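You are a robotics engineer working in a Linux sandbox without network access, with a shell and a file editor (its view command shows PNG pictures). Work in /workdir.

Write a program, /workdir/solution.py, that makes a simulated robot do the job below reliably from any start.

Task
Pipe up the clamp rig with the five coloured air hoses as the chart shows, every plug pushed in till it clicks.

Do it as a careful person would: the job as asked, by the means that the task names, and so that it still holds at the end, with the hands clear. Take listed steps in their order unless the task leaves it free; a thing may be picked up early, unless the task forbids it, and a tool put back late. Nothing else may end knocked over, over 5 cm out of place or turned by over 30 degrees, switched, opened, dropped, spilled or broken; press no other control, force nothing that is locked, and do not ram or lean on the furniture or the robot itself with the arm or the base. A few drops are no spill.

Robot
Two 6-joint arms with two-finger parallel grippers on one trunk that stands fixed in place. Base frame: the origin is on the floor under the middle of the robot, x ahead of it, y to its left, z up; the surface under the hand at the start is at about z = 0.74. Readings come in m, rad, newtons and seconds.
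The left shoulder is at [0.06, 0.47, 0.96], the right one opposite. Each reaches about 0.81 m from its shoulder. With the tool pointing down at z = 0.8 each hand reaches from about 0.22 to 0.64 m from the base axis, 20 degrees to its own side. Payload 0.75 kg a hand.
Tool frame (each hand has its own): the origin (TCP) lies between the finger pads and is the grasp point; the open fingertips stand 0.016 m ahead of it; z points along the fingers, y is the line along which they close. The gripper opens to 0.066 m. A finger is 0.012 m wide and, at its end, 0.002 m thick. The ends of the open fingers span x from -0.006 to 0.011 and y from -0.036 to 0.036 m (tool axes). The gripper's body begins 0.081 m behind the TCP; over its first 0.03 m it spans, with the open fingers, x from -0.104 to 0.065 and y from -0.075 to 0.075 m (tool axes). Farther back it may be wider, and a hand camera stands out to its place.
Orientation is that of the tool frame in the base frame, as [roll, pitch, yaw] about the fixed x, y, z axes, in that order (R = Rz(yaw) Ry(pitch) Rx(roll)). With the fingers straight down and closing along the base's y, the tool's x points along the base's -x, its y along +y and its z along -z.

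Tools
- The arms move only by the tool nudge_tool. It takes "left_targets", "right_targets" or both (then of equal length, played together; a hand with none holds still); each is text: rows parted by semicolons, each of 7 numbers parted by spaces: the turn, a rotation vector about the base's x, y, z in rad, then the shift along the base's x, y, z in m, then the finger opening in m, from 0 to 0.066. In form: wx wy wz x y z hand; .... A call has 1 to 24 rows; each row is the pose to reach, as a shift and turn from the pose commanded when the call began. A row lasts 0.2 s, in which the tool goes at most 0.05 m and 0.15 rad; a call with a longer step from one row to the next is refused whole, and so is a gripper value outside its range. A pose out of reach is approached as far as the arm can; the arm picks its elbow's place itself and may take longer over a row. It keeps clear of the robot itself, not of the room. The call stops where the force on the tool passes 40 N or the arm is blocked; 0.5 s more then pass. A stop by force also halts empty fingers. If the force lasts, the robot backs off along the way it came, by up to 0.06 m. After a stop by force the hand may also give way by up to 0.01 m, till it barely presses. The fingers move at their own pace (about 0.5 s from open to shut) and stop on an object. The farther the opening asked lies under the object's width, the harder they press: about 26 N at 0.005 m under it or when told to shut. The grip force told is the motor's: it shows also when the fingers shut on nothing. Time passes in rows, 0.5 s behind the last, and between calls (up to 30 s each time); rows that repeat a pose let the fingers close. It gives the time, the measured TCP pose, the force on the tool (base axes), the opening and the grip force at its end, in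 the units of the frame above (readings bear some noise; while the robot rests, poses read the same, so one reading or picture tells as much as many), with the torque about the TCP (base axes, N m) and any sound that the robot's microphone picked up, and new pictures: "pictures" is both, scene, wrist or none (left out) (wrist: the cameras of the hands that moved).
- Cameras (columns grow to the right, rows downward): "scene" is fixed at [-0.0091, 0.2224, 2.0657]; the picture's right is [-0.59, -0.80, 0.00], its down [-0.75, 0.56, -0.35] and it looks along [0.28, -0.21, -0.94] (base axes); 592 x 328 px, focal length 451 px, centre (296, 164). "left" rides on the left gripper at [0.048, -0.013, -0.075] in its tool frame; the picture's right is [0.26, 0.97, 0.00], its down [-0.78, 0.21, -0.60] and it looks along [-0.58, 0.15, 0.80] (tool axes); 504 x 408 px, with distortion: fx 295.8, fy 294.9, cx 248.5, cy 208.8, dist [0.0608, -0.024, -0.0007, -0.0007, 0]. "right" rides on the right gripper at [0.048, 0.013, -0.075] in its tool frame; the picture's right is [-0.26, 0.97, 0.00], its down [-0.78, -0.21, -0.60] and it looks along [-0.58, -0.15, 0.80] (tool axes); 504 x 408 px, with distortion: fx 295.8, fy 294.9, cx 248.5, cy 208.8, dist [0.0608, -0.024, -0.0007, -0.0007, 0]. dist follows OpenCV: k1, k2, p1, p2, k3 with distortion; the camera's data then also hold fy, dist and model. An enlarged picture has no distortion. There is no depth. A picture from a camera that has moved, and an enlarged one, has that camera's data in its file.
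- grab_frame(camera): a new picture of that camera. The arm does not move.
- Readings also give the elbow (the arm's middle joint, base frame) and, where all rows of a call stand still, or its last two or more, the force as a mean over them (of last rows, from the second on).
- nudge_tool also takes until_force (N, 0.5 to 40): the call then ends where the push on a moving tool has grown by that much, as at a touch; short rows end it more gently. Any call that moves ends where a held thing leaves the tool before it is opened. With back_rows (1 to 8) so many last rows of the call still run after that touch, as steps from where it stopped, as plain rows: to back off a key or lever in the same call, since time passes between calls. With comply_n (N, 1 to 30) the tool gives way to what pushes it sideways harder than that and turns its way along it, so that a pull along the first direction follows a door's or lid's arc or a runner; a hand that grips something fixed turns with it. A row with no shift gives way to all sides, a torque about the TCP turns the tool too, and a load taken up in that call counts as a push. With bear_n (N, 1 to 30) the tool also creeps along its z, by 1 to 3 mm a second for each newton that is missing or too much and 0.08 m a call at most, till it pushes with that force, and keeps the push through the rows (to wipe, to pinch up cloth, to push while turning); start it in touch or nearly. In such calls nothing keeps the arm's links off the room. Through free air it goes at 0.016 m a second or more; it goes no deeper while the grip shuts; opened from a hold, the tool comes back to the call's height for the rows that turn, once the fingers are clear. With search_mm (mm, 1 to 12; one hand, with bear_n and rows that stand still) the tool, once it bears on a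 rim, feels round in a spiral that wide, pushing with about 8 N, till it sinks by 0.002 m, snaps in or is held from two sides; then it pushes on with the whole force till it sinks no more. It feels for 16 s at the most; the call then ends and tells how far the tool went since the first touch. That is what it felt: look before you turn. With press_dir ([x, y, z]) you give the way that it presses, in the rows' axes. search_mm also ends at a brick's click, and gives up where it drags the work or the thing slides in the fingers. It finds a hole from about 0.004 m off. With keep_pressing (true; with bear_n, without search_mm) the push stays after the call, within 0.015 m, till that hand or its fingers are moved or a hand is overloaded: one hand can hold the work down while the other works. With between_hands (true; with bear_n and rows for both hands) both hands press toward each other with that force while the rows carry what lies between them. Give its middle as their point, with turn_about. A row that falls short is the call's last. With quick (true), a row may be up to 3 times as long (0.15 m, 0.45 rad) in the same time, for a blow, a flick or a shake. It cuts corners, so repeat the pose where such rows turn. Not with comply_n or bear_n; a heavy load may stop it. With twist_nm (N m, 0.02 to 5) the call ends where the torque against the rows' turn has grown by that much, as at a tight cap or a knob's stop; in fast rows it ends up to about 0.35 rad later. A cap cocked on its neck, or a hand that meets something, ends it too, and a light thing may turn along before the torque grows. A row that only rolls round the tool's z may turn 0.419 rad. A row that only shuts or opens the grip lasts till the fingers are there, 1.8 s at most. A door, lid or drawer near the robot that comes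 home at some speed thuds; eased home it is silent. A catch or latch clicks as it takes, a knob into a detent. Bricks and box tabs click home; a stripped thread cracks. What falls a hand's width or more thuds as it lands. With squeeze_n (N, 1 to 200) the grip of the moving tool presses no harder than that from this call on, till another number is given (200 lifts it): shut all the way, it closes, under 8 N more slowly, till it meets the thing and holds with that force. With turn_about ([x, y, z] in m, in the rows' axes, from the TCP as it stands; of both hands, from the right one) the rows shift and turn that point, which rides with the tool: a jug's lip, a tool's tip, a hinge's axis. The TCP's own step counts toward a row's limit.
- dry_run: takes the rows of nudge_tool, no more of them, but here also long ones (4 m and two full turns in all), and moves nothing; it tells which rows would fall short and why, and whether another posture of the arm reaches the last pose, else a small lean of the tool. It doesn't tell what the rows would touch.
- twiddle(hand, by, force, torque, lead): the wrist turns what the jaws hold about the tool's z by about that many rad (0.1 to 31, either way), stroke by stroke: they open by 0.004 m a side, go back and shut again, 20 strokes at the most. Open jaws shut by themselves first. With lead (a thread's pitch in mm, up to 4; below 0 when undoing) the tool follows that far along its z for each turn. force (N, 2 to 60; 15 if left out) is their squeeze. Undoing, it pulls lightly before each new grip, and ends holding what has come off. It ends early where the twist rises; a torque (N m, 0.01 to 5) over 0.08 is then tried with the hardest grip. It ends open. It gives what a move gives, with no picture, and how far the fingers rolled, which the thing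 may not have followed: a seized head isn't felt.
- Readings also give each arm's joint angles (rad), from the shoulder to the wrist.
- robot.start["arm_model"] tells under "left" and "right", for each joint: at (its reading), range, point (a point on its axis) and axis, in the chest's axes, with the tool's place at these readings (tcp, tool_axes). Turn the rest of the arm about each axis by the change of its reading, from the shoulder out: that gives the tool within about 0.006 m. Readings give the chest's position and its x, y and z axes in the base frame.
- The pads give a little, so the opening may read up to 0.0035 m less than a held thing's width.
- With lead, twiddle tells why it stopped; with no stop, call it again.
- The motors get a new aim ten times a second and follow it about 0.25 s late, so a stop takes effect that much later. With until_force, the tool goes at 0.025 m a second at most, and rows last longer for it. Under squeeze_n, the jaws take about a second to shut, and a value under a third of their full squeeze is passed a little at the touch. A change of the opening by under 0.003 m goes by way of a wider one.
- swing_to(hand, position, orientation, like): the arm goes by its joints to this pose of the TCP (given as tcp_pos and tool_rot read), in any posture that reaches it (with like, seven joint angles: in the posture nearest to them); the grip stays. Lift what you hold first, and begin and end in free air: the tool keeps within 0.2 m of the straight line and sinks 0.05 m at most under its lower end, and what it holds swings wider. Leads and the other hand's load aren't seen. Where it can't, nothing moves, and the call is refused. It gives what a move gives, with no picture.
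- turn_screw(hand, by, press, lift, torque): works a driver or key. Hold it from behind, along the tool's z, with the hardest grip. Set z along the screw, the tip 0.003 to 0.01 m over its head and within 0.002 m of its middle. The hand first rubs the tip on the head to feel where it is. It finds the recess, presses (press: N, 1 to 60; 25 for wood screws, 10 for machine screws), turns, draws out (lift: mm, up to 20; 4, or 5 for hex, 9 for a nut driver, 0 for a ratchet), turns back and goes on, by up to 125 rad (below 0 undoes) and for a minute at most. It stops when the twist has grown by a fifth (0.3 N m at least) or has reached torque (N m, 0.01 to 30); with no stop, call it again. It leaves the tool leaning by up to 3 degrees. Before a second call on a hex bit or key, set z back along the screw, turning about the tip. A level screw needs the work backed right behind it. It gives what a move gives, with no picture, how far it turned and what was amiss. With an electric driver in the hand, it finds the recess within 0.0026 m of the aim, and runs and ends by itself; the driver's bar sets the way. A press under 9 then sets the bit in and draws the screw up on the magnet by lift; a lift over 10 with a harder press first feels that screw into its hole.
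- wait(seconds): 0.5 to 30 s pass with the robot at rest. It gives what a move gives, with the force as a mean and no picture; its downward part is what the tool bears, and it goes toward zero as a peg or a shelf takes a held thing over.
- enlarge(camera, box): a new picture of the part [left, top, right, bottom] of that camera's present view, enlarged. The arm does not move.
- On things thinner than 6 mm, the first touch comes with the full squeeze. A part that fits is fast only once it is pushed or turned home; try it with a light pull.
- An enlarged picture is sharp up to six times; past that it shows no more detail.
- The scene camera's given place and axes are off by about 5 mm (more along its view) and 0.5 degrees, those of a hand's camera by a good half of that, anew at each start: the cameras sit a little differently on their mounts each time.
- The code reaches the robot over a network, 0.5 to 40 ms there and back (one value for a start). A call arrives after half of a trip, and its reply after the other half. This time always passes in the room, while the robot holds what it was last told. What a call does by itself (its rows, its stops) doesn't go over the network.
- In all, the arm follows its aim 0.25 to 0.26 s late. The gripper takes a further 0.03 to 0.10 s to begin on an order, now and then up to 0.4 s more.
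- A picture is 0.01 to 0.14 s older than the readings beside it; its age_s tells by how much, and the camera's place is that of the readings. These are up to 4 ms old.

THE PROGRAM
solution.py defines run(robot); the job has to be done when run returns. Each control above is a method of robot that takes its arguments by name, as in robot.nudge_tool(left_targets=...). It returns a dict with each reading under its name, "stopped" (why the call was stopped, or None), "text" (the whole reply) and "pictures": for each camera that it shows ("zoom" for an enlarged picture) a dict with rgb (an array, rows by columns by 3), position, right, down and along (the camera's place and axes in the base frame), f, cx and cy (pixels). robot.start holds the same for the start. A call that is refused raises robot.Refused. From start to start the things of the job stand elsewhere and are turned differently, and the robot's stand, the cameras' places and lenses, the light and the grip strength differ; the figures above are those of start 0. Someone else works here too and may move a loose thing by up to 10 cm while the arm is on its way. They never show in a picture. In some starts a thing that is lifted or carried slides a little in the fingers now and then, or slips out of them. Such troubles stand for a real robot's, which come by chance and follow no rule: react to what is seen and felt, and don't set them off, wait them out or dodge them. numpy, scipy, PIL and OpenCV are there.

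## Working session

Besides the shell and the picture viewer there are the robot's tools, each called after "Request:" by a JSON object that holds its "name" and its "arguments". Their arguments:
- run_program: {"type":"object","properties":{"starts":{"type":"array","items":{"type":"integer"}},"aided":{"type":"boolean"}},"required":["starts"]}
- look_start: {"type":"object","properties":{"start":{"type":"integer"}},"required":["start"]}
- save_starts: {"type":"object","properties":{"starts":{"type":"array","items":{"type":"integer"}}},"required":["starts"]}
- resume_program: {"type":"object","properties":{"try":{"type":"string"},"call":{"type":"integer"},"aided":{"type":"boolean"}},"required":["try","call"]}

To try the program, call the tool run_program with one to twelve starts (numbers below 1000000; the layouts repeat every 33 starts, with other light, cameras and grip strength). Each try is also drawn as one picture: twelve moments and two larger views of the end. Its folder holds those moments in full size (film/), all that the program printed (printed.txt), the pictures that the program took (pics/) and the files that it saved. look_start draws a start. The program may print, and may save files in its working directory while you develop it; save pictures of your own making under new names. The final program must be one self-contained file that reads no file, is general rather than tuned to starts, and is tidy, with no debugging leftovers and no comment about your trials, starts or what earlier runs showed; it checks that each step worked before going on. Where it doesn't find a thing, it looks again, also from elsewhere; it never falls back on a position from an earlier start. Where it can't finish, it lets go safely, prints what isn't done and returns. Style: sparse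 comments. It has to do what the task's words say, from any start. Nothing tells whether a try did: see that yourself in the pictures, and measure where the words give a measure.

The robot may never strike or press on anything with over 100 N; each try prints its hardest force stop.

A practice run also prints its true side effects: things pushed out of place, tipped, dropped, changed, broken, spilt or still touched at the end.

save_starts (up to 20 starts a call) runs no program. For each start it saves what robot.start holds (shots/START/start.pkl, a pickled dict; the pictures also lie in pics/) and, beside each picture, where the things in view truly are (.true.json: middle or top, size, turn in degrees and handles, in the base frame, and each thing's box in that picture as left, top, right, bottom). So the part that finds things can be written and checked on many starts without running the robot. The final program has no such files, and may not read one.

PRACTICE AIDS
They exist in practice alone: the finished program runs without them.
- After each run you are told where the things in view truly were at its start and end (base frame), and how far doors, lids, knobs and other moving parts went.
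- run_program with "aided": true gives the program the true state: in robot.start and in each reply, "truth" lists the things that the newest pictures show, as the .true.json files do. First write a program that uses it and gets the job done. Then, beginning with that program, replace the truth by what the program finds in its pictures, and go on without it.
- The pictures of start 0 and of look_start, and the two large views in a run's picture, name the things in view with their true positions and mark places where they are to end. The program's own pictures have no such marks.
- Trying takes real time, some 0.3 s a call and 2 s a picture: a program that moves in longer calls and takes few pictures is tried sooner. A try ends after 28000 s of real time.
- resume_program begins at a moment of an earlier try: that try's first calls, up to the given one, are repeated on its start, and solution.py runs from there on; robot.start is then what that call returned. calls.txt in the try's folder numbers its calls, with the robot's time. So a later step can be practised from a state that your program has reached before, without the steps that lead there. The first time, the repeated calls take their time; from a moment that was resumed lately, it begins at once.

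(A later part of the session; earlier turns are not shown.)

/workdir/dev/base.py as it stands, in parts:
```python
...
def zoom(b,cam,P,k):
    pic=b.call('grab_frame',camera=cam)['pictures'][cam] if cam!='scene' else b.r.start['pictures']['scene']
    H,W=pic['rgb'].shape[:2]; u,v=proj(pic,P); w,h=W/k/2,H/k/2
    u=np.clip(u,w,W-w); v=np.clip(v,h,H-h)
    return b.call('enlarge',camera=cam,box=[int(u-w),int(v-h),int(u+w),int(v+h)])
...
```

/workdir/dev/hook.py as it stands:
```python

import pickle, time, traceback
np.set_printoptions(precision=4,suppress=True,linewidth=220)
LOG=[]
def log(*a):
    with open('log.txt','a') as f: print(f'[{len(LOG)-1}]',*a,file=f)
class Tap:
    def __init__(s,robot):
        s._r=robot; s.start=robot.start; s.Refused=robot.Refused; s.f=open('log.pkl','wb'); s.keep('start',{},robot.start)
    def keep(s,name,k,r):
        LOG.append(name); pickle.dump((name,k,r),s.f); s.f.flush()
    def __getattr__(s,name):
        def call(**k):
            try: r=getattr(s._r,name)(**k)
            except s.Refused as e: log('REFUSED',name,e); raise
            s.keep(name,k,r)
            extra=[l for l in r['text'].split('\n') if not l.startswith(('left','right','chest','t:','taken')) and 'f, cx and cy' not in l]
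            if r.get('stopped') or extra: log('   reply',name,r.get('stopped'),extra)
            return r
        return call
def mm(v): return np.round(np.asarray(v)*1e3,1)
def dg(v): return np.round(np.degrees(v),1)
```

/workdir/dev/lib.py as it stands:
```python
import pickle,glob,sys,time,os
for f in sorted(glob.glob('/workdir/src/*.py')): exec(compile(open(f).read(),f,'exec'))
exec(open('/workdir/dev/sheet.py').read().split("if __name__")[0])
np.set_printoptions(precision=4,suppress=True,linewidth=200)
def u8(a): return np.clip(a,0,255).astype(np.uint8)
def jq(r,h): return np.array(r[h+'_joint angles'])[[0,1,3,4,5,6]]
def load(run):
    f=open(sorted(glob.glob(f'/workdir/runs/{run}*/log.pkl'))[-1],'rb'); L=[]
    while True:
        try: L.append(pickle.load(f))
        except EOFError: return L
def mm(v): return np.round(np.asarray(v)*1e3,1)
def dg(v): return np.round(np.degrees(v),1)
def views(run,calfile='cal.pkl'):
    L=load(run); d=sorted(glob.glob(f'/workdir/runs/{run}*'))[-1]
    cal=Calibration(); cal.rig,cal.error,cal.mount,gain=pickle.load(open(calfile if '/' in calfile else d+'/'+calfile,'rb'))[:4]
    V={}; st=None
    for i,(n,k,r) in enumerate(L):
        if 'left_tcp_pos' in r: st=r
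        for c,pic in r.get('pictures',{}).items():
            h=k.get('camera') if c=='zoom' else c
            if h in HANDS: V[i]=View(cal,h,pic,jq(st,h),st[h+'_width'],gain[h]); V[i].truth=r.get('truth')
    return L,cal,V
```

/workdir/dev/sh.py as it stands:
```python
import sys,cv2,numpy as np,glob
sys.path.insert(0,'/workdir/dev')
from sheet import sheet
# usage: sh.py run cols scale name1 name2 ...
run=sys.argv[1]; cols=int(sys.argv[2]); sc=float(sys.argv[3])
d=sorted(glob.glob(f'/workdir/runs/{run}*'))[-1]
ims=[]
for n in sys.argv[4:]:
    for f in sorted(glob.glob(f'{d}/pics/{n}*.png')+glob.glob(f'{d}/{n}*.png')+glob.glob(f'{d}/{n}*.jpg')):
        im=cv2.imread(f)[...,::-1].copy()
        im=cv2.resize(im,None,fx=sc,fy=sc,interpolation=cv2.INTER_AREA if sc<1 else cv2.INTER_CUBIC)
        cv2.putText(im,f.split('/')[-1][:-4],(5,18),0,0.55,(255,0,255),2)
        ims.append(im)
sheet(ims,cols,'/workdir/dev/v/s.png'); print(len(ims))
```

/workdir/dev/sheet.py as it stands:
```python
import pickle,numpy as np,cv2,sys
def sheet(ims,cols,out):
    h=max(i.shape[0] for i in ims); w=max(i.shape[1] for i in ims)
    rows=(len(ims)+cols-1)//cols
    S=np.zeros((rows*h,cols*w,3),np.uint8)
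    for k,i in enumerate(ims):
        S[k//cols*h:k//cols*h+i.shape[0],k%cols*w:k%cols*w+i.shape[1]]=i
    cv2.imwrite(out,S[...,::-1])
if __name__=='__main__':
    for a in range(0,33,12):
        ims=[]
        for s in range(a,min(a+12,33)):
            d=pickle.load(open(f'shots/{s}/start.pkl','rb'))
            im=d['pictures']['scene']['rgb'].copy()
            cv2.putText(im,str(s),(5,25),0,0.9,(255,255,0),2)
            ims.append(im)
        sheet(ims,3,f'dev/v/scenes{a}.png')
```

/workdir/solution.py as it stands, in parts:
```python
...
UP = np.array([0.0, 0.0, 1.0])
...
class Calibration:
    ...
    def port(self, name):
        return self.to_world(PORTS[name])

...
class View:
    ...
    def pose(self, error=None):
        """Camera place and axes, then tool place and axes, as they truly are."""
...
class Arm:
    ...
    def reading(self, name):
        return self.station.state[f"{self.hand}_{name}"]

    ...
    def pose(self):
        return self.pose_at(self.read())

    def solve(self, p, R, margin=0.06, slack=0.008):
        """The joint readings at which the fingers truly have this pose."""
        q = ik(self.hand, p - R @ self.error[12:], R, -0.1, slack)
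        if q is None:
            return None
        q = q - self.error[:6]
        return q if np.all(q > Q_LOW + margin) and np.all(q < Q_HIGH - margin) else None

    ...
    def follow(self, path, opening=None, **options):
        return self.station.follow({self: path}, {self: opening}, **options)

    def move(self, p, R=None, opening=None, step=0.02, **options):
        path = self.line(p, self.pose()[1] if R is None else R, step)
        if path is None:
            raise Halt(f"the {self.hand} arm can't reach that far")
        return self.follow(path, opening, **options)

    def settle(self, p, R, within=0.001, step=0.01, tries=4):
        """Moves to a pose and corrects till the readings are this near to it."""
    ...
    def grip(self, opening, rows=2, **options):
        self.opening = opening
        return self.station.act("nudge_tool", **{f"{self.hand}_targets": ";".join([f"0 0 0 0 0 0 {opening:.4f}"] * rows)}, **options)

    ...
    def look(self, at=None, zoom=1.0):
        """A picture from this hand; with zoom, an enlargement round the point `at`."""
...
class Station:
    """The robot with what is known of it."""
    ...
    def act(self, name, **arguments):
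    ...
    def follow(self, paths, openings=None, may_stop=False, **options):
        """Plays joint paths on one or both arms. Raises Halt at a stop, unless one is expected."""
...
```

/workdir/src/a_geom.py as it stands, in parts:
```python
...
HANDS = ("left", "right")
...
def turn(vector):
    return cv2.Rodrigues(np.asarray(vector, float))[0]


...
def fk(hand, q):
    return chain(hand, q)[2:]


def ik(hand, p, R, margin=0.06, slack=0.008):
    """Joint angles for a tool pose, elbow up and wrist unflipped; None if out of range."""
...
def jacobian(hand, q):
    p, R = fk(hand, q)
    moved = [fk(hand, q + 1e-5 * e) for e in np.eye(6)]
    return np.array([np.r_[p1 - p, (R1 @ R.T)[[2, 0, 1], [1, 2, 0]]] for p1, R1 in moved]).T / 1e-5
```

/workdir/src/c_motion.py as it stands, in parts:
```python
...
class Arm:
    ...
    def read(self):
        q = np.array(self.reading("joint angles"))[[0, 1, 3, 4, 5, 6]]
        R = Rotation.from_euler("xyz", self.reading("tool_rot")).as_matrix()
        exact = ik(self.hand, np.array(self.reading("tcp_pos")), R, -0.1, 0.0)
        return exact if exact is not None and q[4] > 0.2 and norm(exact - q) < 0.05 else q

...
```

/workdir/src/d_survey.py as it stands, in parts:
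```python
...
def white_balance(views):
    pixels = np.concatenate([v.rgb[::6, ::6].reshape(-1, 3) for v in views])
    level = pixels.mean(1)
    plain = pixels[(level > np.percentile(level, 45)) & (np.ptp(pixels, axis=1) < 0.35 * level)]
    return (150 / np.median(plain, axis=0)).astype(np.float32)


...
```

```bash
cd /workdir; tail -32 runs/009_start15/log.txt | cut -c1-200; python3 dev/sh.py 011 3 1 078 083 085 087 092
```

```text
[56]    true [0.502, -0.038, 0.812] 41.0 1
[57] [ 1.7  0.4 -2.3] [-2.5, -2.2, 3.5] 0.016
[57]    true [0.521, -0.083, 0.812] 45.0 0
[57]    true [0.502, -0.038, 0.812] 41.0 1
[58] [ 2.2  1.2 -2.3] [-2.8, -2.7, 6.0] 0.016
[58]    true [0.522, -0.082, 0.812] 45.0 0
[58]    true [0.501, -0.039, 0.812] 41.0 3
[59] [ 2.8  1.5 -2. ] [-5.2, -3.7, 10.6] 0.016
[59]    true [0.523, -0.082, 0.812] 45.0 1
[59]    true [0.502, -0.038, 0.812] 41.0 0
[60] [ 3.6  1.9 -3. ] [-6.3, -3.9, 12.4] 0.016
[60]    true [0.523, -0.081, 0.812] 45.0 4
[60]    true [0.502, -0.038, 0.812] 41.0 0
[61] [ 4.5  2.6 -2.1] [-6.0, -4.3, 14.0] 0.016
[61]    true [0.524, -0.08, 0.812] 45.0 6
[61]    true [0.503, -0.038, 0.812] 41.0 2
[62] [ 5.5  3.3 -2.6] [-4.6, -4.3, 16.3] 0.016
[62]    true [0.525, -0.08, 0.812] 45.0 9
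[62]    true [0.503, -0.037, 0.812] 41.0 5
[63] [ 5.2  4.7 -2.6] [-7.8, -5.1, 18.4] 0.016
[63]    true [0.526, -0.079, 0.812] 45.0 11
[63]    true [0.506, -0.035, 0.812] 41.0 13
[64] [ 7.2  4.9 -4. ] [-5.2, -3.2, 18.9] 0.016
[64]    true [0.527, -0.077, 0.812] 45.0 18
[64]    true [0.509, -0.032, 0.811] 41.0 26
[65] [ 8.8  6.4 -4.7] [-3.4, -1.6, 18.2] 0.0162
[65]    true [0.529, -0.076, 0.811] 44.0 25
[65]    true [0.501, -0.034, 0.807] 14.0 50
[66]    true [0.529, -0.076, 0.811] 44.0 25
[66]    true [0.5, -0.034, 0.807] 13.0 51
[71]    true [0.54, -0.068, 0.8] 163.0 108
[71]    true [0.499, -0.043, 0.8] 146.0 91
5
```

View /workdir/dev/v/s.png

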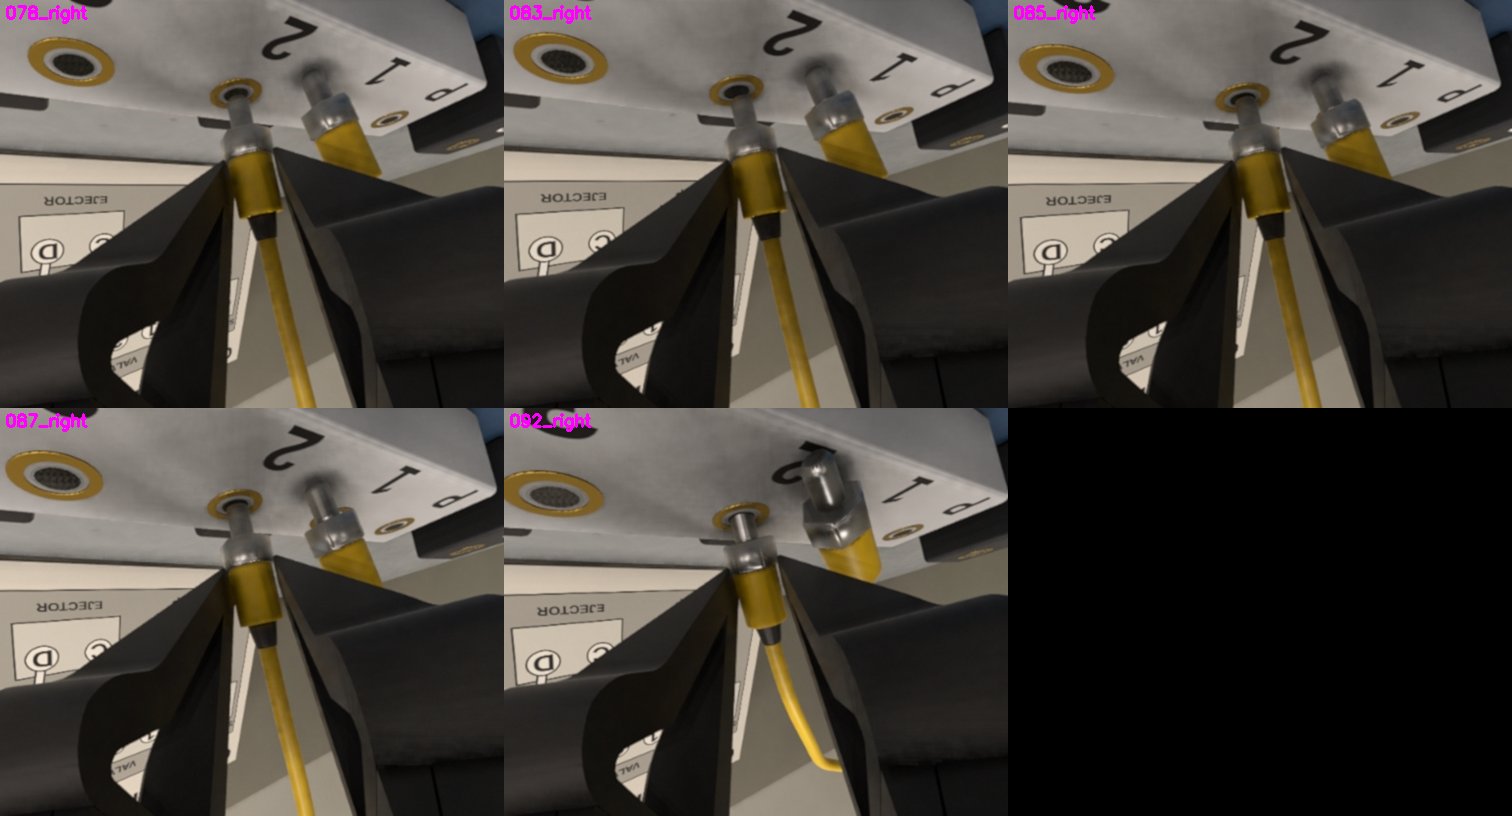

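```bash
cd /workdir; grep -n -B6 READY runs/009_start15/log.txt | cut -c1-200; python3 -c "
import pickle
r=pickle.load(open('shots/15/start.pkl','rb'))
print(r.keys())
for t in r.get('truth',[]): print(t)
" | head -30; ls shots/15 shots/15/pics; cat shots/15/pics/*scene.true.json | head -c 2500
```

```text
32-[49] 0.006 [-0.7 -0.7  0.7] [-0.3 -0.  -0.1] [ -2.3 -15.5 -10.5  98.8  -2.2 -94.1]
33-[50] 0.006 [-0.1  0.5 -0.1] [ 0.   0.1 -0.2] [  -3.9  -16.4   -9.   123.1   -2.1 -123.3]
34-[51] 0.006 [ 0.1  0.3 -1. ] [ 0.1 -0.1  0.1] [ -3.9 -16.4  -9.   62.5  -0.1 -61.5]
35-[53]    true [0.52, -0.083, 0.82] 45.0 0
36-[53]    true [0.501, -0.038, 0.812] 41.0 4
37-[53] [ 0.5169 -0.0826  0.792 ]
38:[53] READY
dict_keys(['stopped', 'text', 't', 'left_tcp_pos', 'left_tool_rot', 'left_force', 'left_ft_torque', 'left_width', 'left_finger_force', 'left_joint angles', 'left_elbow', 'right_tcp_pos', 'right_tool_rot', 'right_force', 'right_ft_torque', 'right_width', 'right_finger_force', 'right_joint angles', 'right_elbow', 'chest position', 'chest axes', 'pictures', 'arm_model'])
shots/15:
pics
start.pkl

shots/15/pics:
000_left.json
000_left.png
000_left.true.json
000_right.json
000_right.png
000_right.true.json
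000_scene.json
000_scene.png
000_scene.true.json
{"time_s": 0.0, "things": [{"name": "red air hose", "centre": [0.378, -0.298, 0.744], "corners": [[0.292, -0.295, 0.747], [0.301, -0.336, 0.747], [0.449, -0.295, 0.743], [0.446, -0.269, 0.743]], "top_z": 0.747, "box": [247, 234, 334, 267]}, {"name": "red hose plug", "centre": [0.276, -0.342, 0.747], "size": [0.015, 0.017, 0.04], "yaw": -167.0, "tilt": 90, "foot_top_z": [0.74, 0.755], "box": [229, 262, 259, 277]}, {"name": "red hose plug", "centre": [0.267, -0.301, 0.747], "size": [0.015, 0.017, 0.04], "yaw": -167.0, "tilt": 90, "foot_top_z": [0.74, 0.755], "box": [219, 251, 247, 264]}, {"name": "blue air hose", "centre": [0.512, 0.275, 0.744], "corners": [[0.426, 0.262, 0.747], [0.58, 0.257, 0.743], [0.58, 0.288, 0.743], [0.43, 0.304, 0.747]], "top_z": 0.747, "box": [246, 151, 280, 158]}, {"name": "blue hose plug", "centre": [0.4, 0.264, 0.747], "size": [0.015, 0.017, 0.04], "yaw": 174.0, "tilt": 90, "foot_top_z": [0.74, 0.755], "box": [231, 155, 248, 161]}, {"name": "blue hose plug", "centre": [0.404, 0.306, 0.747], "size": [0.015, 0.017, 0.04], "yaw": 176.0, "tilt": 90, "foot_top_z": [0.74, 0.755], "box": [230, 151, 246, 156]}, {"name": "yellow air hose", "centre": [0.428, -0.464, 0.744], "corners": [[0.345, -0.436, 0.747], [0.482, -0.516, 0.743], [0.496, -0.483, 0.743], [0.368, -0.401, 0.747]], "top_z": 0.747, "box": [306, 278, 426, 315]}, {"name": "yellow hose plug", "centre": [0.323, -0.422, 0.747], "size": [0.015, 0.017, 0.04], "yaw": 147.0, "tilt": 90, "foot_top_z": [0.74, 0.755], "box": [273, 286, 307, 300]}, {"name": "yellow hose plug", "centre": [0.346, -0.387, 0.747], "size": [0.015, 0.017, 0.04], "yaw": 148.0, "tilt": 90, "foot_top_z": [0.74, 0.755], "box": [281, 271, 313, 284]}, {"name": "green air hose", "centre":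 [0.385, 0.165, 0.744], "corners": [[0.295, 0.177, 0.747], [0.449, 0.136, 0.743], [0.463, 0.162, 0.743], [0.32, 0.211, 0.747]], "top_z": 0.747, "box": [206, 165, 271, 173]}, {"name": "green hose plug", "centre": [0.274, 0.192, 0.747], "size": [0.015, 0.017, 0.04], "yaw": 145.0, "tilt": 90, "foot_top_z": [0.74, 0.755], "box": [190, 166, 206, 172]}, {"name": "green hose plug", "centre": [0.299, 0.226, 0.747], "size": [0.015, 0.017, 0.04], "yaw": 144.0, "tilt": 90, "foot_top_z": [0.74, 0.755], "box": [197, 161, 214, 168]}, {"name": "white air hose", "centre": [0.317, -0.069, 0.744], "corners": [[0.287, 0.012, 0.747], [0.313, -0.14, 0.743], [0.347, -0.136, 0.743], [0.328, 0.017, 0.747]], "top_z": 0.747, "box": [212, 188, 256, 220]}, {"na
```

```bash
cd /workdir; cat > dev/t12.py <<'E'
exec(open('/workdir/dev/lib.py').read())
L=load('009')
for h in HANDS:
    r0=L[0][2]
    p=np.array(r0[h+'_tcp_pos']); R=Rotation.from_euler('xyz',r0[h+'_tool_rot']).as_matrix()
    X=[];T=[]
    for n,k,r in L[1:]:
        if n=='nudge_tool' and k.get(h+'_targets'):
            row=np.array(k[h+'_targets'].split(';')[-1].split(),float)
            p=p+row[3:6]; R=turn(row[:3])@R
            qc=ik(h,p,R,-.2,0); q=jq(r,h)
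            if qc is None or q[4]<.3 or r['stopped']: continue
            tau=jacobian(h,q).T@np.r_[r[h+'_force'],r[h+'_ft_torque']]
            X.append(qc-q); T.append(tau)
    X=np.array(X);T=np.array(T)
    print(h,len(X))
    for j in range(6):
        A=np.c_[X[:,j],np.ones(len(X))]; c,res,_,_=np.linalg.lstsq(A,T[:,j],rcond=None)
        print(j,c,np.std(A@c-T[:,j]),np.std(T[:,j]))
    if h=='right':
        for x,t in list(zip(X,T))[-32:]: print(mm(x),np.round(t,2))
E
python3 dev/t12.py
```

```text
left 8
0 [-12.2307   0.2813] 0.24508119675584436 0.2529351111540144
1 [-10.8412   0.4114] 1.1027916044103836 1.107630439209834
2 [5.3484 0.5102] 2.712848234713053 2.713939007639284
3 [-6.6272 -0.024 ] 0.20119605617656608 0.23168280664970547
4 [-38.7409  -0.126 ] 1.717373228198265 1.8175517057085893
5 [-0.2825  0.0105] 0.024871415574174882 0.025138090592539897
right 19
0 [-109.289     0.0596] 0.7223348991984587 0.9455670483633952
1 [-91.2448  -0.4482] 1.7690026562422023 2.4447225722538026
2 [-64.1073  -1.0252] 3.0742155781540226 3.1594384672472855
3 [-5.1283  0.008 ] 0.2240167897319203 0.2384148831163108
4 [-48.5554   0.0879] 1.4241318040081492 1.5211381860269209
5 [ 0.392 -0.008] 0.053082934457769564 0.053362914869688326
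[  0.2 -23.4 -15.8   0.6   9.8   0.7] [-0.05  1.99  1.54  0.03 -0.17 -0.  ]
[ -2.6 -14.   17.1  -9.5  -6.4  -3. ] [-0.18 -0.21 -2.56 -0.12 -1.24  0.02]
[  4.3  -2.4  -3.5 -16.9  -2.1   3.9] [-0.13  1.9   4.39  0.32  2.78  0.08]
[ -7.3  -1.5   5.5  27.2 -14.2 -20.1] [ 0.31 -1.84 -2.31 -0.07 -0.86  0.05]
[ -2.4 -22.7  -1.2  -7.4   2.8   3.2] [-0.14  0.61 -2.56 -0.08 -1.39 -0.04]
[  3.4   0.7  -3.3  -9.3 -18.3   4.4] [ 1.43  0.66  3.52 -0.3   2.01 -0.04]
[  8.3  -0.3   7.6 -44.6 -33.8  39.2] [-0.41  0.73  3.11  0.21  1.89  0.04]
[  7.4   9.   -8.9 -26.4   3.8  28.9] [-1.67  1.26  3.67  0.49  2.48 -0.  ]
[ -1.2 -13.   13.8  -2.5  -4.3   9.5] [ 0.36  0.21 -2.62  0.25 -2.   -0.03]
[  1.2  30.7 -29.7   4.4   4.    1.1] [ 0.55  0.73  3.13 -0.42  1.74 -0.01]
[  6.6  26.1 -14.4  -1.9   5.3  -5.1] [-0.29 -1.29 -1.2   0.13  0.11  0.02]
[  6.4 -14.9 -11.   -8.3   7.   -0.3] [-0.79  0.18 -2.89  0.16 -2.11  0.06]
[  1.3 -11.9 -17.3  -1.5  15.4   6.1] [-0.36  0.16 -2.37  0.18 -1.85  0.  ]
[  7.8  23.9 -10.6  -0.2   4.6   3.2] [-1.17 -4.67 -3.61  0.3   0.46 -0.05]
[12.5 26.  -6.2  1.9 -1.5  8.4] [-2.34 -5.85 -5.21 -0.17  0.04 -0.04]
[14.2 28.6 -6.1  1.5 -1.6  9.2] [-2.44 -5.68 -5.61 -0.07 -0.36 -0.14]
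[ 9.2 28.6 -8.1 -4.5  0.4  4.2] [-1.08 -4.05 -3.09  0.32  0.17 -0.08]
[  3.3 -15.9 -17.6  -2.3  10.3   1.7] [ 0.1   1.32  0.68 -0.27 -0.78 -0.01]
[ 12.1  -0.8 -17.5 -42.4   0.2  38.1] [0.17 0.49 2.64 0.01 1.64 0.07]
```

```bash
cd /workdir; cat > dev/t12.py <<'E'
exec(open('/workdir/dev/lib.py').read())
h='right'
for run in ('011',):
    L=load(run)
    cmd=pickle.load(open('/workdir/runs/009_start15/arm.pkl','rb'))[0]
    p,R=fk(h,cmd)
    X=[];T=[]
    for i,(n,k,r) in enumerate(L[1:27]):
        if n=='nudge_tool' and k.get(h+'_targets'):
            row=np.array(k[h+'_targets'].split(';')[-1].split(),float)
            p=p+row[3:6]; R=turn(row[:3])@R
            qc=ik(h,p,R,-.2,0); q=jq(r,h)
            tau=jacobian(h,q).T@np.r_[r[h+'_force'],r[h+'_ft_torque']]
            print(i+1,mm(qc-q),np.round(tau,2),np.round(q,3),r[h+'_force'])
E
python3 dev/t12.py
```

```text
3 [ -0.7 -42.2  -1.4  84.2  -6.3 -82.3] [-0.65  2.81 -0.82 -0.04 -0.47 -0.05] [ 0.667  0.611  1.665  0.841  0.119 -0.867] [8.6, 5.5, -6.7]
4 [  -0.   -42.    -6.5  110.7   -7.4 -113. ] [-0.92  3.01  0.5  -0.01 -0.18  0.03] [ 0.667  0.602  1.667  0.845  0.117 -0.866] [5.2, 2.3, -6.1]
5 [  -0.3  -39.4  -12.8  164.5   -4.6 -167.8] [0.7  2.11 1.71 0.01 0.72 0.05] [ 0.668  0.602  1.66   0.812  0.113 -0.836] [-1.7, 0.0, -3.1]
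6 [ -1.4 -36.8  -1.2  58.3  -2.6 -54.8] [-0.98  2.78 -0.49 -0.05 -0.5  -0.05] [ 0.668  0.602  1.669  0.972  0.117 -1.004] [7.8, 4.2, -6.4]
7 [ -2.4   1.7 -20.   71.2  -7.3 -66.8] [ 1.24 -2.01  0.84 -0.07  0.8  -0.06] [ 0.668  0.614  1.669  1.045  0.101 -1.072] [-7.3, -3.8, 5.2]
8 [  -3.4    0.3  -16.9  127.2   -0.9 -129.7] [-0.1  -2.22  0.57 -0.    0.37  0.01] [ 0.668  0.625  1.663  1.002  0.099 -1.021] [-5.5, -5.1, 5.5]
9 [ -3.5 -19.8  -1.8  61.    2.4 -52.6] [-0.33  0.79 -0.83 -0.02 -0.41 -0.04] [ 0.667  0.625  1.667  1.124  0.099 -1.161] [4.1, 2.8, -2.6]
10 [ -1.4 -35.   -8.4  38.2   3.7 -36.8] [ 0.43  2.22  0.67 -0.09  0.06 -0.07] [ 0.667  0.625  1.667  1.075  0.101 -1.094] [1.5, 2.3, -4.5]
12 [ -1.4 -26.7  -7.3  70.8  -2.1 -69.8] [-0.56  1.06 -0.58 -0.   -0.24 -0.01] [ 0.667  0.625  1.667  1.126  0.103 -1.145] [4.5, 2.3, -2.7]
13 [ -1.4 -18.3  -6.3  81.5  -3.2 -81. ] [-0.33  0.74 -0.15 -0.03 -0.01 -0.03] [ 0.667  0.625  1.667  1.204  0.101 -1.223] [2.5, 1.0, -1.6]
14 [ -1.4  -9.8  -7.5  74.3  -2.3 -72.2] [ 0.11 -0.48 -0.5  -0.02  0.1  -0.04] [ 0.667  0.625  1.669  1.304  0.098 -1.325] [0.7, 0.5, 0.7]
15 [ -1.4  -1.2  -6.9  92.6  -1.7 -93. ] [ 0.78 -1.3  -0.35 -0.04  0.38 -0.06] [ 0.667  0.625  1.669  1.381  0.096 -1.4  ] [-2.0, -0.3, 2.6]
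16 [ -1.4  -1.6  -6.5  96.9  -0.1 -95.7] [-0.24 -1.51 -0.28 -0.07  0.09 -0.08] [ 0.667  0.634  1.669  1.473  0.094 -1.494] [-1.5, -2.2, 3.1]
17 [ -1.4   0.2  -6.2  94.3   1.3 -95.5] [ 0.09 -1.64 -0.21 -0.03  0.24 -0.04] [ 0.667  0.641  1.669  1.571  0.093 -1.59 ] [-2.3, -2.1, 3.5]
18 [ -1.4   8.   -6.2  88.1   2.6 -85.7] [-0.38 -2.95 -1.16 -0.04  0.07 -0.08] [ 0.667  0.642  1.669  1.67   0.093 -1.693] [-1.4, -2.3, 5.6]
19 [ -1.4  13.   -6.3  69.8   4.6 -69.9] [-0.36 -4.94 -1.01 -0.    0.12 -0.04] [ 0.667  0.646  1.669  1.777  0.093 -1.798] [-5.7, -5.6, 10.1]
20 [ -1.4  15.   -6.5  61.5   6.3 -61.9] [ 0.46 -4.58 -1.58  0.01  0.32 -0.04] [ 0.667  0.653  1.669  1.869  0.094 -1.89 ] [-4.2, -2.3, 8.9]
21 [ -1.4  21.1  -7.   29.3   5.7 -28.2] [-0.32 -5.74 -2.33  0.01  0.23 -0.08] [ 0.667  0.656  1.669  1.979  0.098 -2.002] [-3.3, -3.2, 10.8]
22 [ -1.4  26.3  -5.6  34.2   4.6 -36.4] [ 0.18 -7.82 -3.06  0.03  0.68 -0.07] [ 0.667  0.66   1.667  2.046  0.103 -2.066] [-5.5, -4.0, 14.7]
23 [ -1.4  30.5  -6.4  23.9   5.9 -23.6] [-0.84 -8.83 -3.09  0.07  0.54 -0.06] [ 0.667  0.665  1.667  2.122  0.106 -2.145] [-6.2, -6.8, 16.9]
24 [  0.6  34.9  -5.4  11.8   4.7 -13.9] [-0.23 -9.08 -2.76  0.02  0.79 -0.07] [ 0.665  0.67   1.665  2.194  0.112 -2.215] [-8.2, -7.3, 17.8]
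25 [  0.6  40.3  -4.5  38.2   4.8 -39.7] [ -1.38 -10.78  -2.97   0.09   0.61  -0.05] [ 0.665  0.674  1.663  2.222  0.117 -2.244] [-9.6, -10.8, 21.4]
```

```bash
cd /workdir; cat > dev/e8.py <<'E'
def run(robot):
    st=Station(Tap(robot)); cal=st.cal; D='/workdir/runs/009_start15/'
    cal.rig,cal.error,cal.mount,st.gain=pickle.load(open(D+'cal.pkl','rb'))
    arm=st.arms['right']; arm.command,arm.sag,g2,R2=pickle.load(open(D+'arm.pkl','rb'))
    arm.opening=0; g2=g2+[-.003,-.0003,0]
    arm.settle(g2+UP*.016,R2); arm.move(g2+UP*.006,R2,step=.005); log(mm(arm.pose()[0]-g2)); arm.look(cal.port('2'),3)
    soft=1/np.array([43,230,227,10,37,10.])
    sag=arm.sag.copy(); learn=arm.learn; arm.learn=lambda *a:None
    F=0; z=.006
    for i in range(22):
        z=max(z-.002,(arm.pose()[0]-g2)[2]-.002)
        q=arm.solve(g2+UP*z,R2)
        arm.sag=sag+soft*(jacobian('right',q).T@[0,0,-F,0,0,0])
        z0=arm.pose()[0][2]
        r=arm.follow([q],pictures='wrist')
        log(F,mm(z),mm(arm.pose()[0]-g2),arm.reading('force'),arm.width,mm(arm.command-arm.read()),[(t['centre'],t['tilt']) for t in r['truth'] if t['name']=='yellow hose plug'][:1])
        if 'click' in r['text']: log(r['text'][-300:],{k:v for k,v in r.items() if not k.startswith(('left','right','pict','text','truth'))}); break
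        if z0-arm.pose()[0][2]<.0007: F+=3
    arm.look(cal.port('2'),3)
    arm.sag=sag; arm.follow([arm.read()]); arm.grip(.03); arm.move(arm.pose()[0]-R2[:,2]*.08); arm.look()
    st.act('enlarge',camera='scene',box=[200,90,400,230])
E
cat src/*.py dev/hook.py dev/e8.py > solution.py
```

```text
(no output)
```

Request:
{"name": "resume_program", "arguments": {"try": "runs/009_start15", "call": 53, "aided": true}}

```text
start 15: the program ran to its end; ended at 105 s after 36 calls; force stops 0; side effects: none; picture: runs/012_start15/film.png
truly, at the start (base frame, m): red air hose middle [0.378, -0.298, 0.744]; red hose plug middle [0.276, -0.342, 0.747], turned -167.0 degrees; red hose plug middle [0.267, -0.301, 0.747], turned -167.0 degrees; blue air hose middle [0.512, 0.275, 0.744]; blue hose plug middle [0.4, 0.264, 0.747], turned 174.0 degrees; blue hose plug middle [0.404, 0.306, 0.747], turned 176.0 degrees; yellow air hose middle [0.428, -0.464, 0.744]; yellow hose plug middle [0.323, -0.422, 0.747], turned 147.0 degrees; yellow hose plug middle [0.346, -0.387, 0.747], turned 148.0 degrees; green air hose middle [0.385, 0.165, 0.744]; green hose plug middle [0.274, 0.192, 0.747], turned 145.0 degrees; green hose plug middle [0.299, 0.226, 0.747], turned 144.0 degrees; white air hose middle [0.317, -0.069, 0.744]; white hose plug middle [0.284, 0.038, 0.747], turned 95.0 degrees; white hose plug middle [0.325, 0.042, 0.747], turned 97.0 degrees
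truly, at the end (base frame, m): red air hose middle [0.378, -0.298, 0.744]; red hose plug middle [0.276, -0.342, 0.747], turned -167.0 degrees; red hose plug middle [0.267, -0.301, 0.747], turned -167.0 degrees; blue air hose middle [0.512, 0.275, 0.744]; blue hose plug middle [0.4, 0.264, 0.747], turned 174.0 degrees; blue hose plug middle [0.404, 0.306, 0.747], turned 176.0 degrees; yellow air hose middle [0.515, -0.066, 0.915]; yellow hose plug middle [0.518, -0.085, 0.8], turned 45.0 degrees; yellow hose plug middle [0.498, -0.064, 0.812], turned 36.0 degrees; green air hose middle [0.385, 0.165, 0.744]; green hose plug middle [0.274, 0.192, 0.747], turned 145.0 degrees; green hose plug middle [0.299, 0.226, 0.747], turned 144.0 degrees; white air hose middle [0.317, -0.069, 0.744]; white hose plug middle [0.284, 0.038, 0.747], turned 95.0 degrees; white hose plug middle [0.325, 0.042, 0.747], turned 97.0 degrees; hose chart middle [0.804, -0.112, 0.873], turned -96.0 degrees
```

```bash
cd /workdir; cat runs/012_start15/log.txt | cut -c1-260; ls runs/012_start15/pics/*.png | xargs -n1 basename | tr '\n' ' '
```

```text
[7] [ 1.9  0.1 10.8]
[9] 0 8.8 [ 0.6 -0.6  7.9] [-0.4, -1.6, 2.1] 0.0156 [  0.8  -1.8  -2.3  77.    2.8 -78. ] [([0.517, -0.085, 0.822], 2)]
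[10] 0 6.8 [-0.1 -0.9  6.2] [0.1, 0.0, 1.1] 0.0156 [  0.8   0.5  -0.8 102.5  -6.1 -99.6] [([0.517, -0.085, 0.82], 2)]
[11] 0 4.8 [-0.8 -0.7  2.6] [0.8, -0.5, 3.3] 0.0156 [  0.8  -2.2  -0.6  96.9  -8.8 -94.2] [([0.516, -0.085, 0.817], 2)]
[12] 0 2.8 [-0.8 -0.8  0.7] [0.7, -0.3, 2.4] 0.0156 [   0.8   -1.9   -0.3  109.3   -9.4 -108.8] [([0.515, -0.085, 0.815], 2)]
[13] 0 0.8 [-0.6 -0.9 -1.5] [0.2, -0.3, 2.6] 0.0156 [   0.8   -2.5   -0.1  113.8   -7.8 -111.5] [([0.516, -0.085, 0.813], 2)]
[14] 0 -1.2 [-0.6 -0.6 -2.2] [-1.4, -1.5, 2.4] 0.0156 [   0.8   -0.2    0.   123.4   -9.  -123.2] [([0.516, -0.085, 0.812], 2)]
[15] 0 -3.2 [-0.3 -0.8 -2.2] [-0.5, 0.4, 4.2] 0.0156 [   0.8    4.2   -1.9  123.9   -7.  -122.9] [([0.516, -0.084, 0.812], 2)]
[16] 3 -4.2 [-0.3  0.2 -2.9] [-4.2, -2.9, 8.3] 0.0156 [  -1.2   11.1   -8.1  128.4   -1.3 -134.4] [([0.517, -0.084, 0.811], 2)]
[17] 6 -4.9 [ 0.1 -1.1 -7.5] [-1.1, -0.6, 6.7] 0.0156 [ -1.2  11.4   0.2  76.5   1.4 -75.5] [([0.517, -0.085, 0.806], 3)]
[18] 6 -6.9 [ 0.3 -1.3 -8.4] [3.6, 1.1, 4.7] 0.0156 [  1.8   9.7   5.6  55.5   2.6 -56.7] [([0.517, -0.085, 0.806], 3)]
[19] 6 -8.9 [ 0.3 -1.2 -8.3] [-2.7, -3.3, 10.1] 0.0156 [   1.8   18.3   -2.4  100.2    0.  -101.5] [([0.517, -0.085, 0.806], 3)]
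[20] 9 -10.3 [  0.3  -1.1 -10.5] [-5.8, -4.3, 14.5] 0.0156 [  1.8  24.3  -3.4  67.5   1.1 -67.8] [([0.517, -0.085, 0.804], 3)]
[21]    reply nudge_tool None ['heard: snap']
[21] 9 -12.3 [  0.2  -0.7 -13.4] [-2.6, -1.6, 14.4] 0.0156 [  0.8  21.8  -1.5  81.5   0.2 -85. ] [([0.517, -0.085, 0.801], 2)]
[22] 9 -14.3 [  1.4  -0.5 -13.8] [-2.5, -2.3, 12.9] 0.0156 [  0.8  23.3   5.7  77.5   1.5 -79.1] [([0.518, -0.085, 0.8], 1)]
[23] 12 -15.8 [  0.9  -0.9 -14.4] [0.0, 0.5, 16.7] 0.0156 [   0.8   34.3   18.9  106.5    5.8 -111.1] [([0.518, -0.085, 0.8], 1)]
[24] 15 -16.4 [  1.2  -0.4 -13.8] [0.2, -1.6, 17.6] 0.0156 [  0.8  43.5  22.7  66.7   4.8 -73.2] [([0.518, -0.085, 0.8], 1)]
[25] 18 -15.8 [  0.6  -1.2 -15.7] [3.4, 3.3, 16.7] 0.0156 [  1.8  48.   24.9  40.8   4.  -47.1] [([0.518, -0.085, 0.8], 1)]
[26] 18 -17.7 [  0.8  -0.8 -15.3] [-1.8, -0.9, 19.0] 0.0156 [   0.8   52.2   14.3  126.6    2.  -137.9] [([0.518, -0.085, 0.8], 1)]
[27] 21 -17.3 [  0.6  -0.9 -15.5] [1.5, -0.3, 19.3] 0.0159 [  0.8  59.1  17.7  63.5   2.4 -72.7] [([0.518, -0.085, 0.8], 0)]
[28] 24 -17.5 [  0.5  -1.8 -17.1] [1.3, 0.2, 20.6] 0.0158 [   0.8   65.3   19.8  107.2    4.5 -116.3] [([0.518, -0.085, 0.8], 1)]
[29] 24 -19.1 [  0.   -1.2 -17.1] [-2.2, -1.5, 23.6] 0.0158 [  -1.2   69.    19.5  152.3    2.1 -159.4] [([0.518, -0.085, 0.8], 1)]
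[30] 27 -19.1 [  0.3  -2.4 -20.7] [1.7, 2.2, 20.0] 0.0156 [  -2.2   69.7   24.3   93.9    1.2 -101.8] [([0.518, -0.085, 0.8], 0)]
066_scene.png 067_left.png 068_right.png 074_zoom.png 075_right.png 077_right.png 078_right.png 079_right.png 080_right.png 081_right.png 082_right.png 083_right.png 085_right.png 086_right.png 087_right.png 088_right.png 089_right.png 090_right.png 091_right.png 093_right.png 094_right.png 095_right.png 096_right.png 097_right.png 098_right.png 099_right.png 101_zoom.png 105_right.png 106_zoom.png 
```

```bash
cd /workdir; python3 dev/sh.py 012 3 1 074 079 089 101 105 106; python3 - <<'E'
exec(open('/workdir/dev/lib.py').read())
L=load('012')
print({k:v for k,v in L[21][2].items() if not k.startswith(('left','right','pict','truth'))})
E
```

```text
6
{'stopped': None, 'text': "t: 93.9\nleft_tcp_pos: [0.2988, 0.4007, 1.0703]\nleft_tool_rot: [-3.129, 0.026, -3.11]\nleft_force: [0.2, 0.3, 0.0]\nleft_ft_torque: [-0.01, -0.06, -0.03]\nleft_width: 0.0662\nleft_finger_force: 0.1\nleft_joint angles: [0.279, -0.382, 0.0, 1.922, 0.003, 1.576, 0.311]\nleft_elbow: [0.0066, 0.4853, 1.2612]\nright_tcp_pos: [0.5155, -0.0884, 0.8186]\nright_tool_rot: [3.091, 0.806, -2.421]\nright_force: [-2.6, -1.6, 14.4]\nright_ft_torque: [0.09, 0.01, 0.15]\nright_width: 0.0156\nright_finger_force: 32.3\nright_joint angles: [0.668, 0.66, 0.0, 1.66, 1.351, 0.091, -1.388]\nright_elbow: [0.24, -0.3266, 1.16]\nright joints allow a turn about the tool's z of: [4.538, -1.745]\nchest position: [-0.0001, 0.0003, 0.9599]\nchest axes: [[1.0, 0.0, 0.0002], [0.0, 1.0, -0.0001], [-0.0002, 0.0001, 1.0]]\nheard: snap", 't': 93.9, 'chest position': [-0.0001, 0.0003, 0.9599], 'chest axes': [[1.0, 0.0, 0.0002], [0.0, 1.0, -0.0001], [-0.0002, 0.0001, 1.0]], 'heard': 'snap'}
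```

View /workdir/dev/v/s.png

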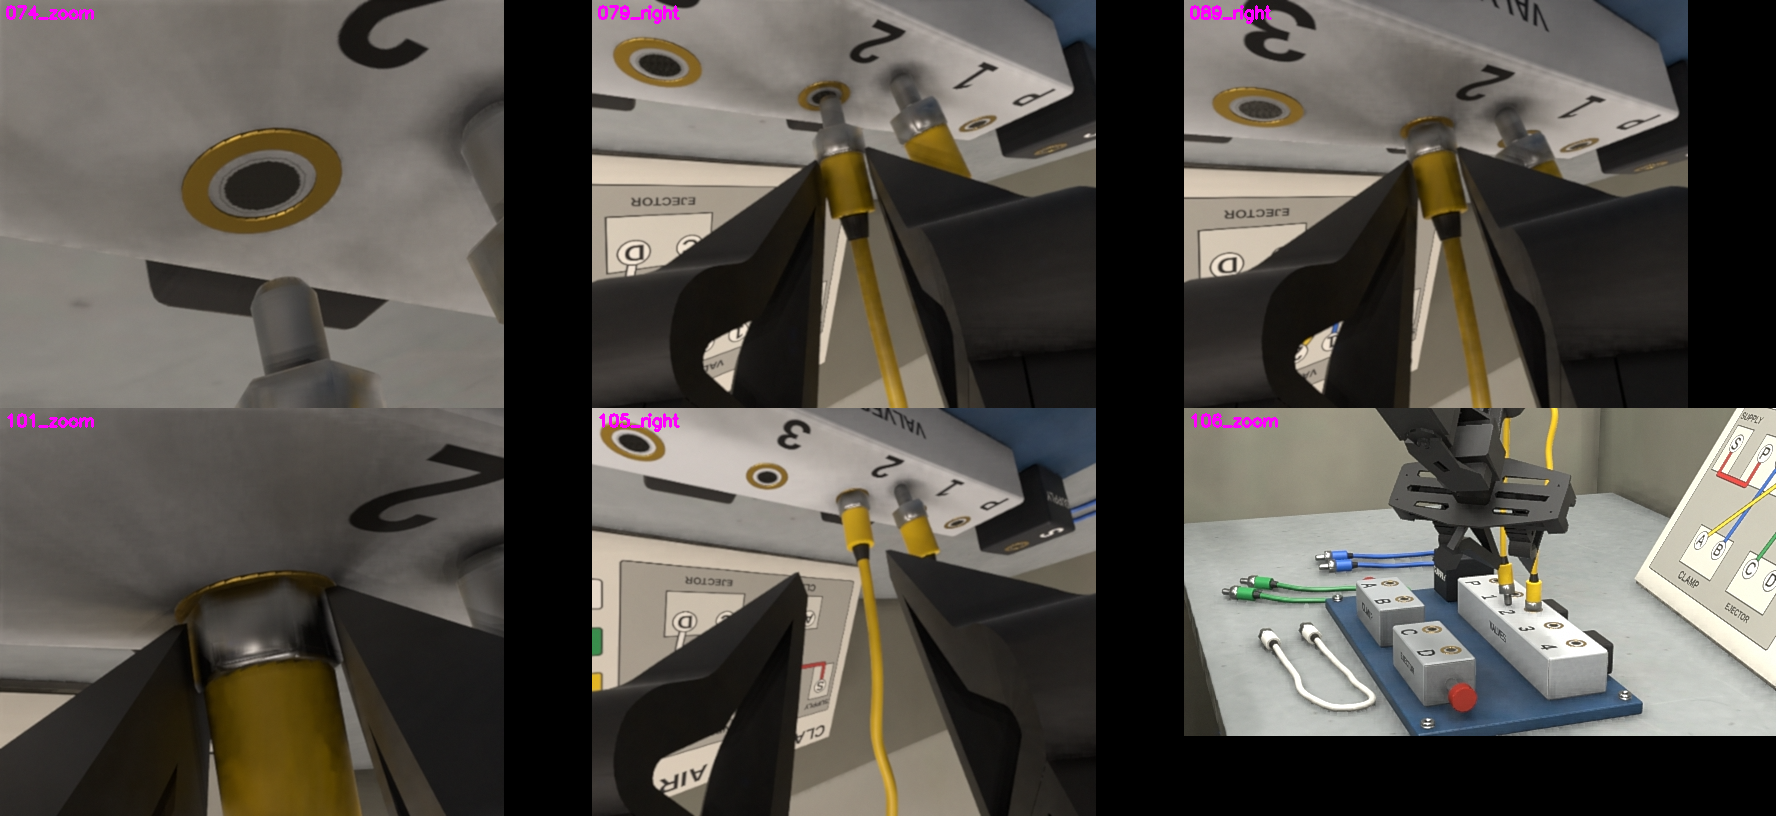

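```bash
cd /workdir; ls runs/009_start15/pics/*.png | xargs -n1 basename | tr '\n' ' '; python3 - <<'E'
import glob
z=sorted(glob.glob('/workdir/runs/009_start15/pics/*zoom.png')); print(z)
E
python3 dev/sh.py 009 3 1.2 04*zoom 05*zoom
```

```text
000_left.png 000_right.png 000_scene.png 007_left.png 010_left.png 012_left.png 015_left.png 017_left.png 021_right.png 024_right.png 026_right.png 029_right.png 031_right.png 034_right.png 042_right.png 043_zoom.png 047_right.png 048_zoom.png 050_zoom.png 058_right.png 059_scene.png 063_right.png 064_scene.png 067_right.png 070_right.png 074_right.png 077_right.png 079_scene.png 080_right.png 083_right.png 084_scene.png 085_zoom.png ['/workdir/runs/009_start15/pics/043_zoom.png', '/workdir/runs/009_start15/pics/048_zoom.png', '/workdir/runs/009_start15/pics/050_zoom.png', '/workdir/runs/009_start15/pics/085_zoom.png']
3
```

View /workdir/dev/v/s.png

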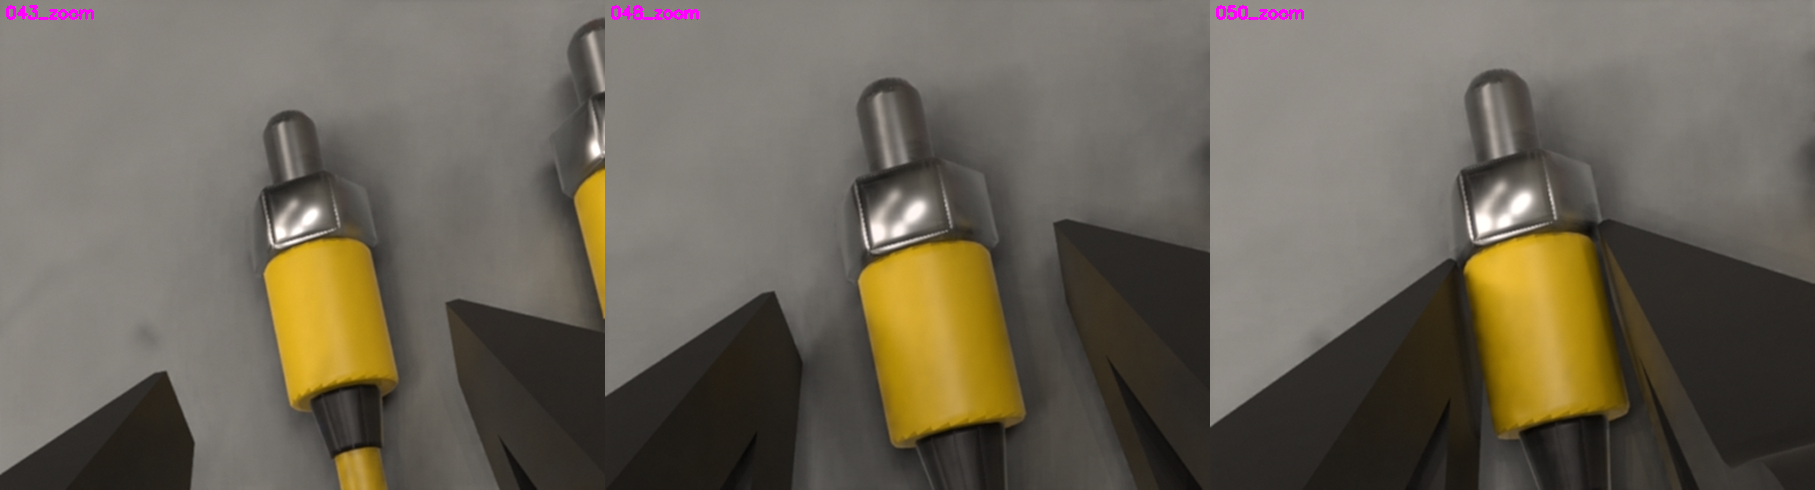

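```bash
cd /workdir; cat > dev/t13.py <<'E'
exec(open('/workdir/dev/lib.py').read())
import json
from types import SimpleNamespace as NS
S={}
tiles=[]
for s in range(33):
    r=pickle.load(open(f'shots/{s}/start.pkl','rb'))
    for h in HANDS:
        if h not in r['pictures']: continue
        rgb=r['pictures'][h]['rgb'].astype(np.float32); g=white_balance([NS(rgb=rgb)]); rgb=rgb*g
        S.setdefault('gain',[]).append(g)
        for t in json.load(open(f'shots/{s}/pics/000_{h}.true.json'))['things']:
            if 'plug' in t['name']:
                x0,y0,x1,y1=t['box']; p=rgb[max(y0,0):y1,max(x0,0):x1].reshape(-1,3)
                if len(p)<400: continue
                col=t['name'].split()[0]
                key=p.min(1) if col=='white' else np.ptp(p,axis=1)
                S.setdefault(col,[]).append(np.median(p[key>=np.percentile(key,90)],0))
                cx,cy=(x0+x1)//2,(y0+y1)//2
                if 45<cx<459 and 45<cy<363: tiles.append((col,u8(rgb[cy-45:cy+45,cx-45:cx+45])))
for k,v in S.items():
    v=np.array(v); print(k,len(v),np.percentile(v,[5,50,95],axis=0).round(2).tolist())
    if k!='gain':
        hsv=cv2.cvtColor((v/255).astype(np.float32)[None],cv2.COLOR_RGB2HSV)[0]; hsv[:,0]=(hsv[:,0]+60)%360-60; print('   hsv',np.percentile(hsv,[5,50,95],axis=0).round(2).T.tolist())
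tiles.sort(key=lambda t:t[0]); print(len(tiles))
sheet([t for _,t in tiles[::max(1,len(tiles)//72)]][:72],18,'dev/v/s.png')
E
python3 dev/t13.py
```

```text
Traceback (most recent call last):
  File "/workdir/dev/t13.py", line 14, in <module>
    x0,y0,x1,y1=t['box']; p=rgb[max(y0,0):y1,max(x0,0):x1].reshape(-1,3)
                ~^^^^^^^
KeyError: 'box'
```

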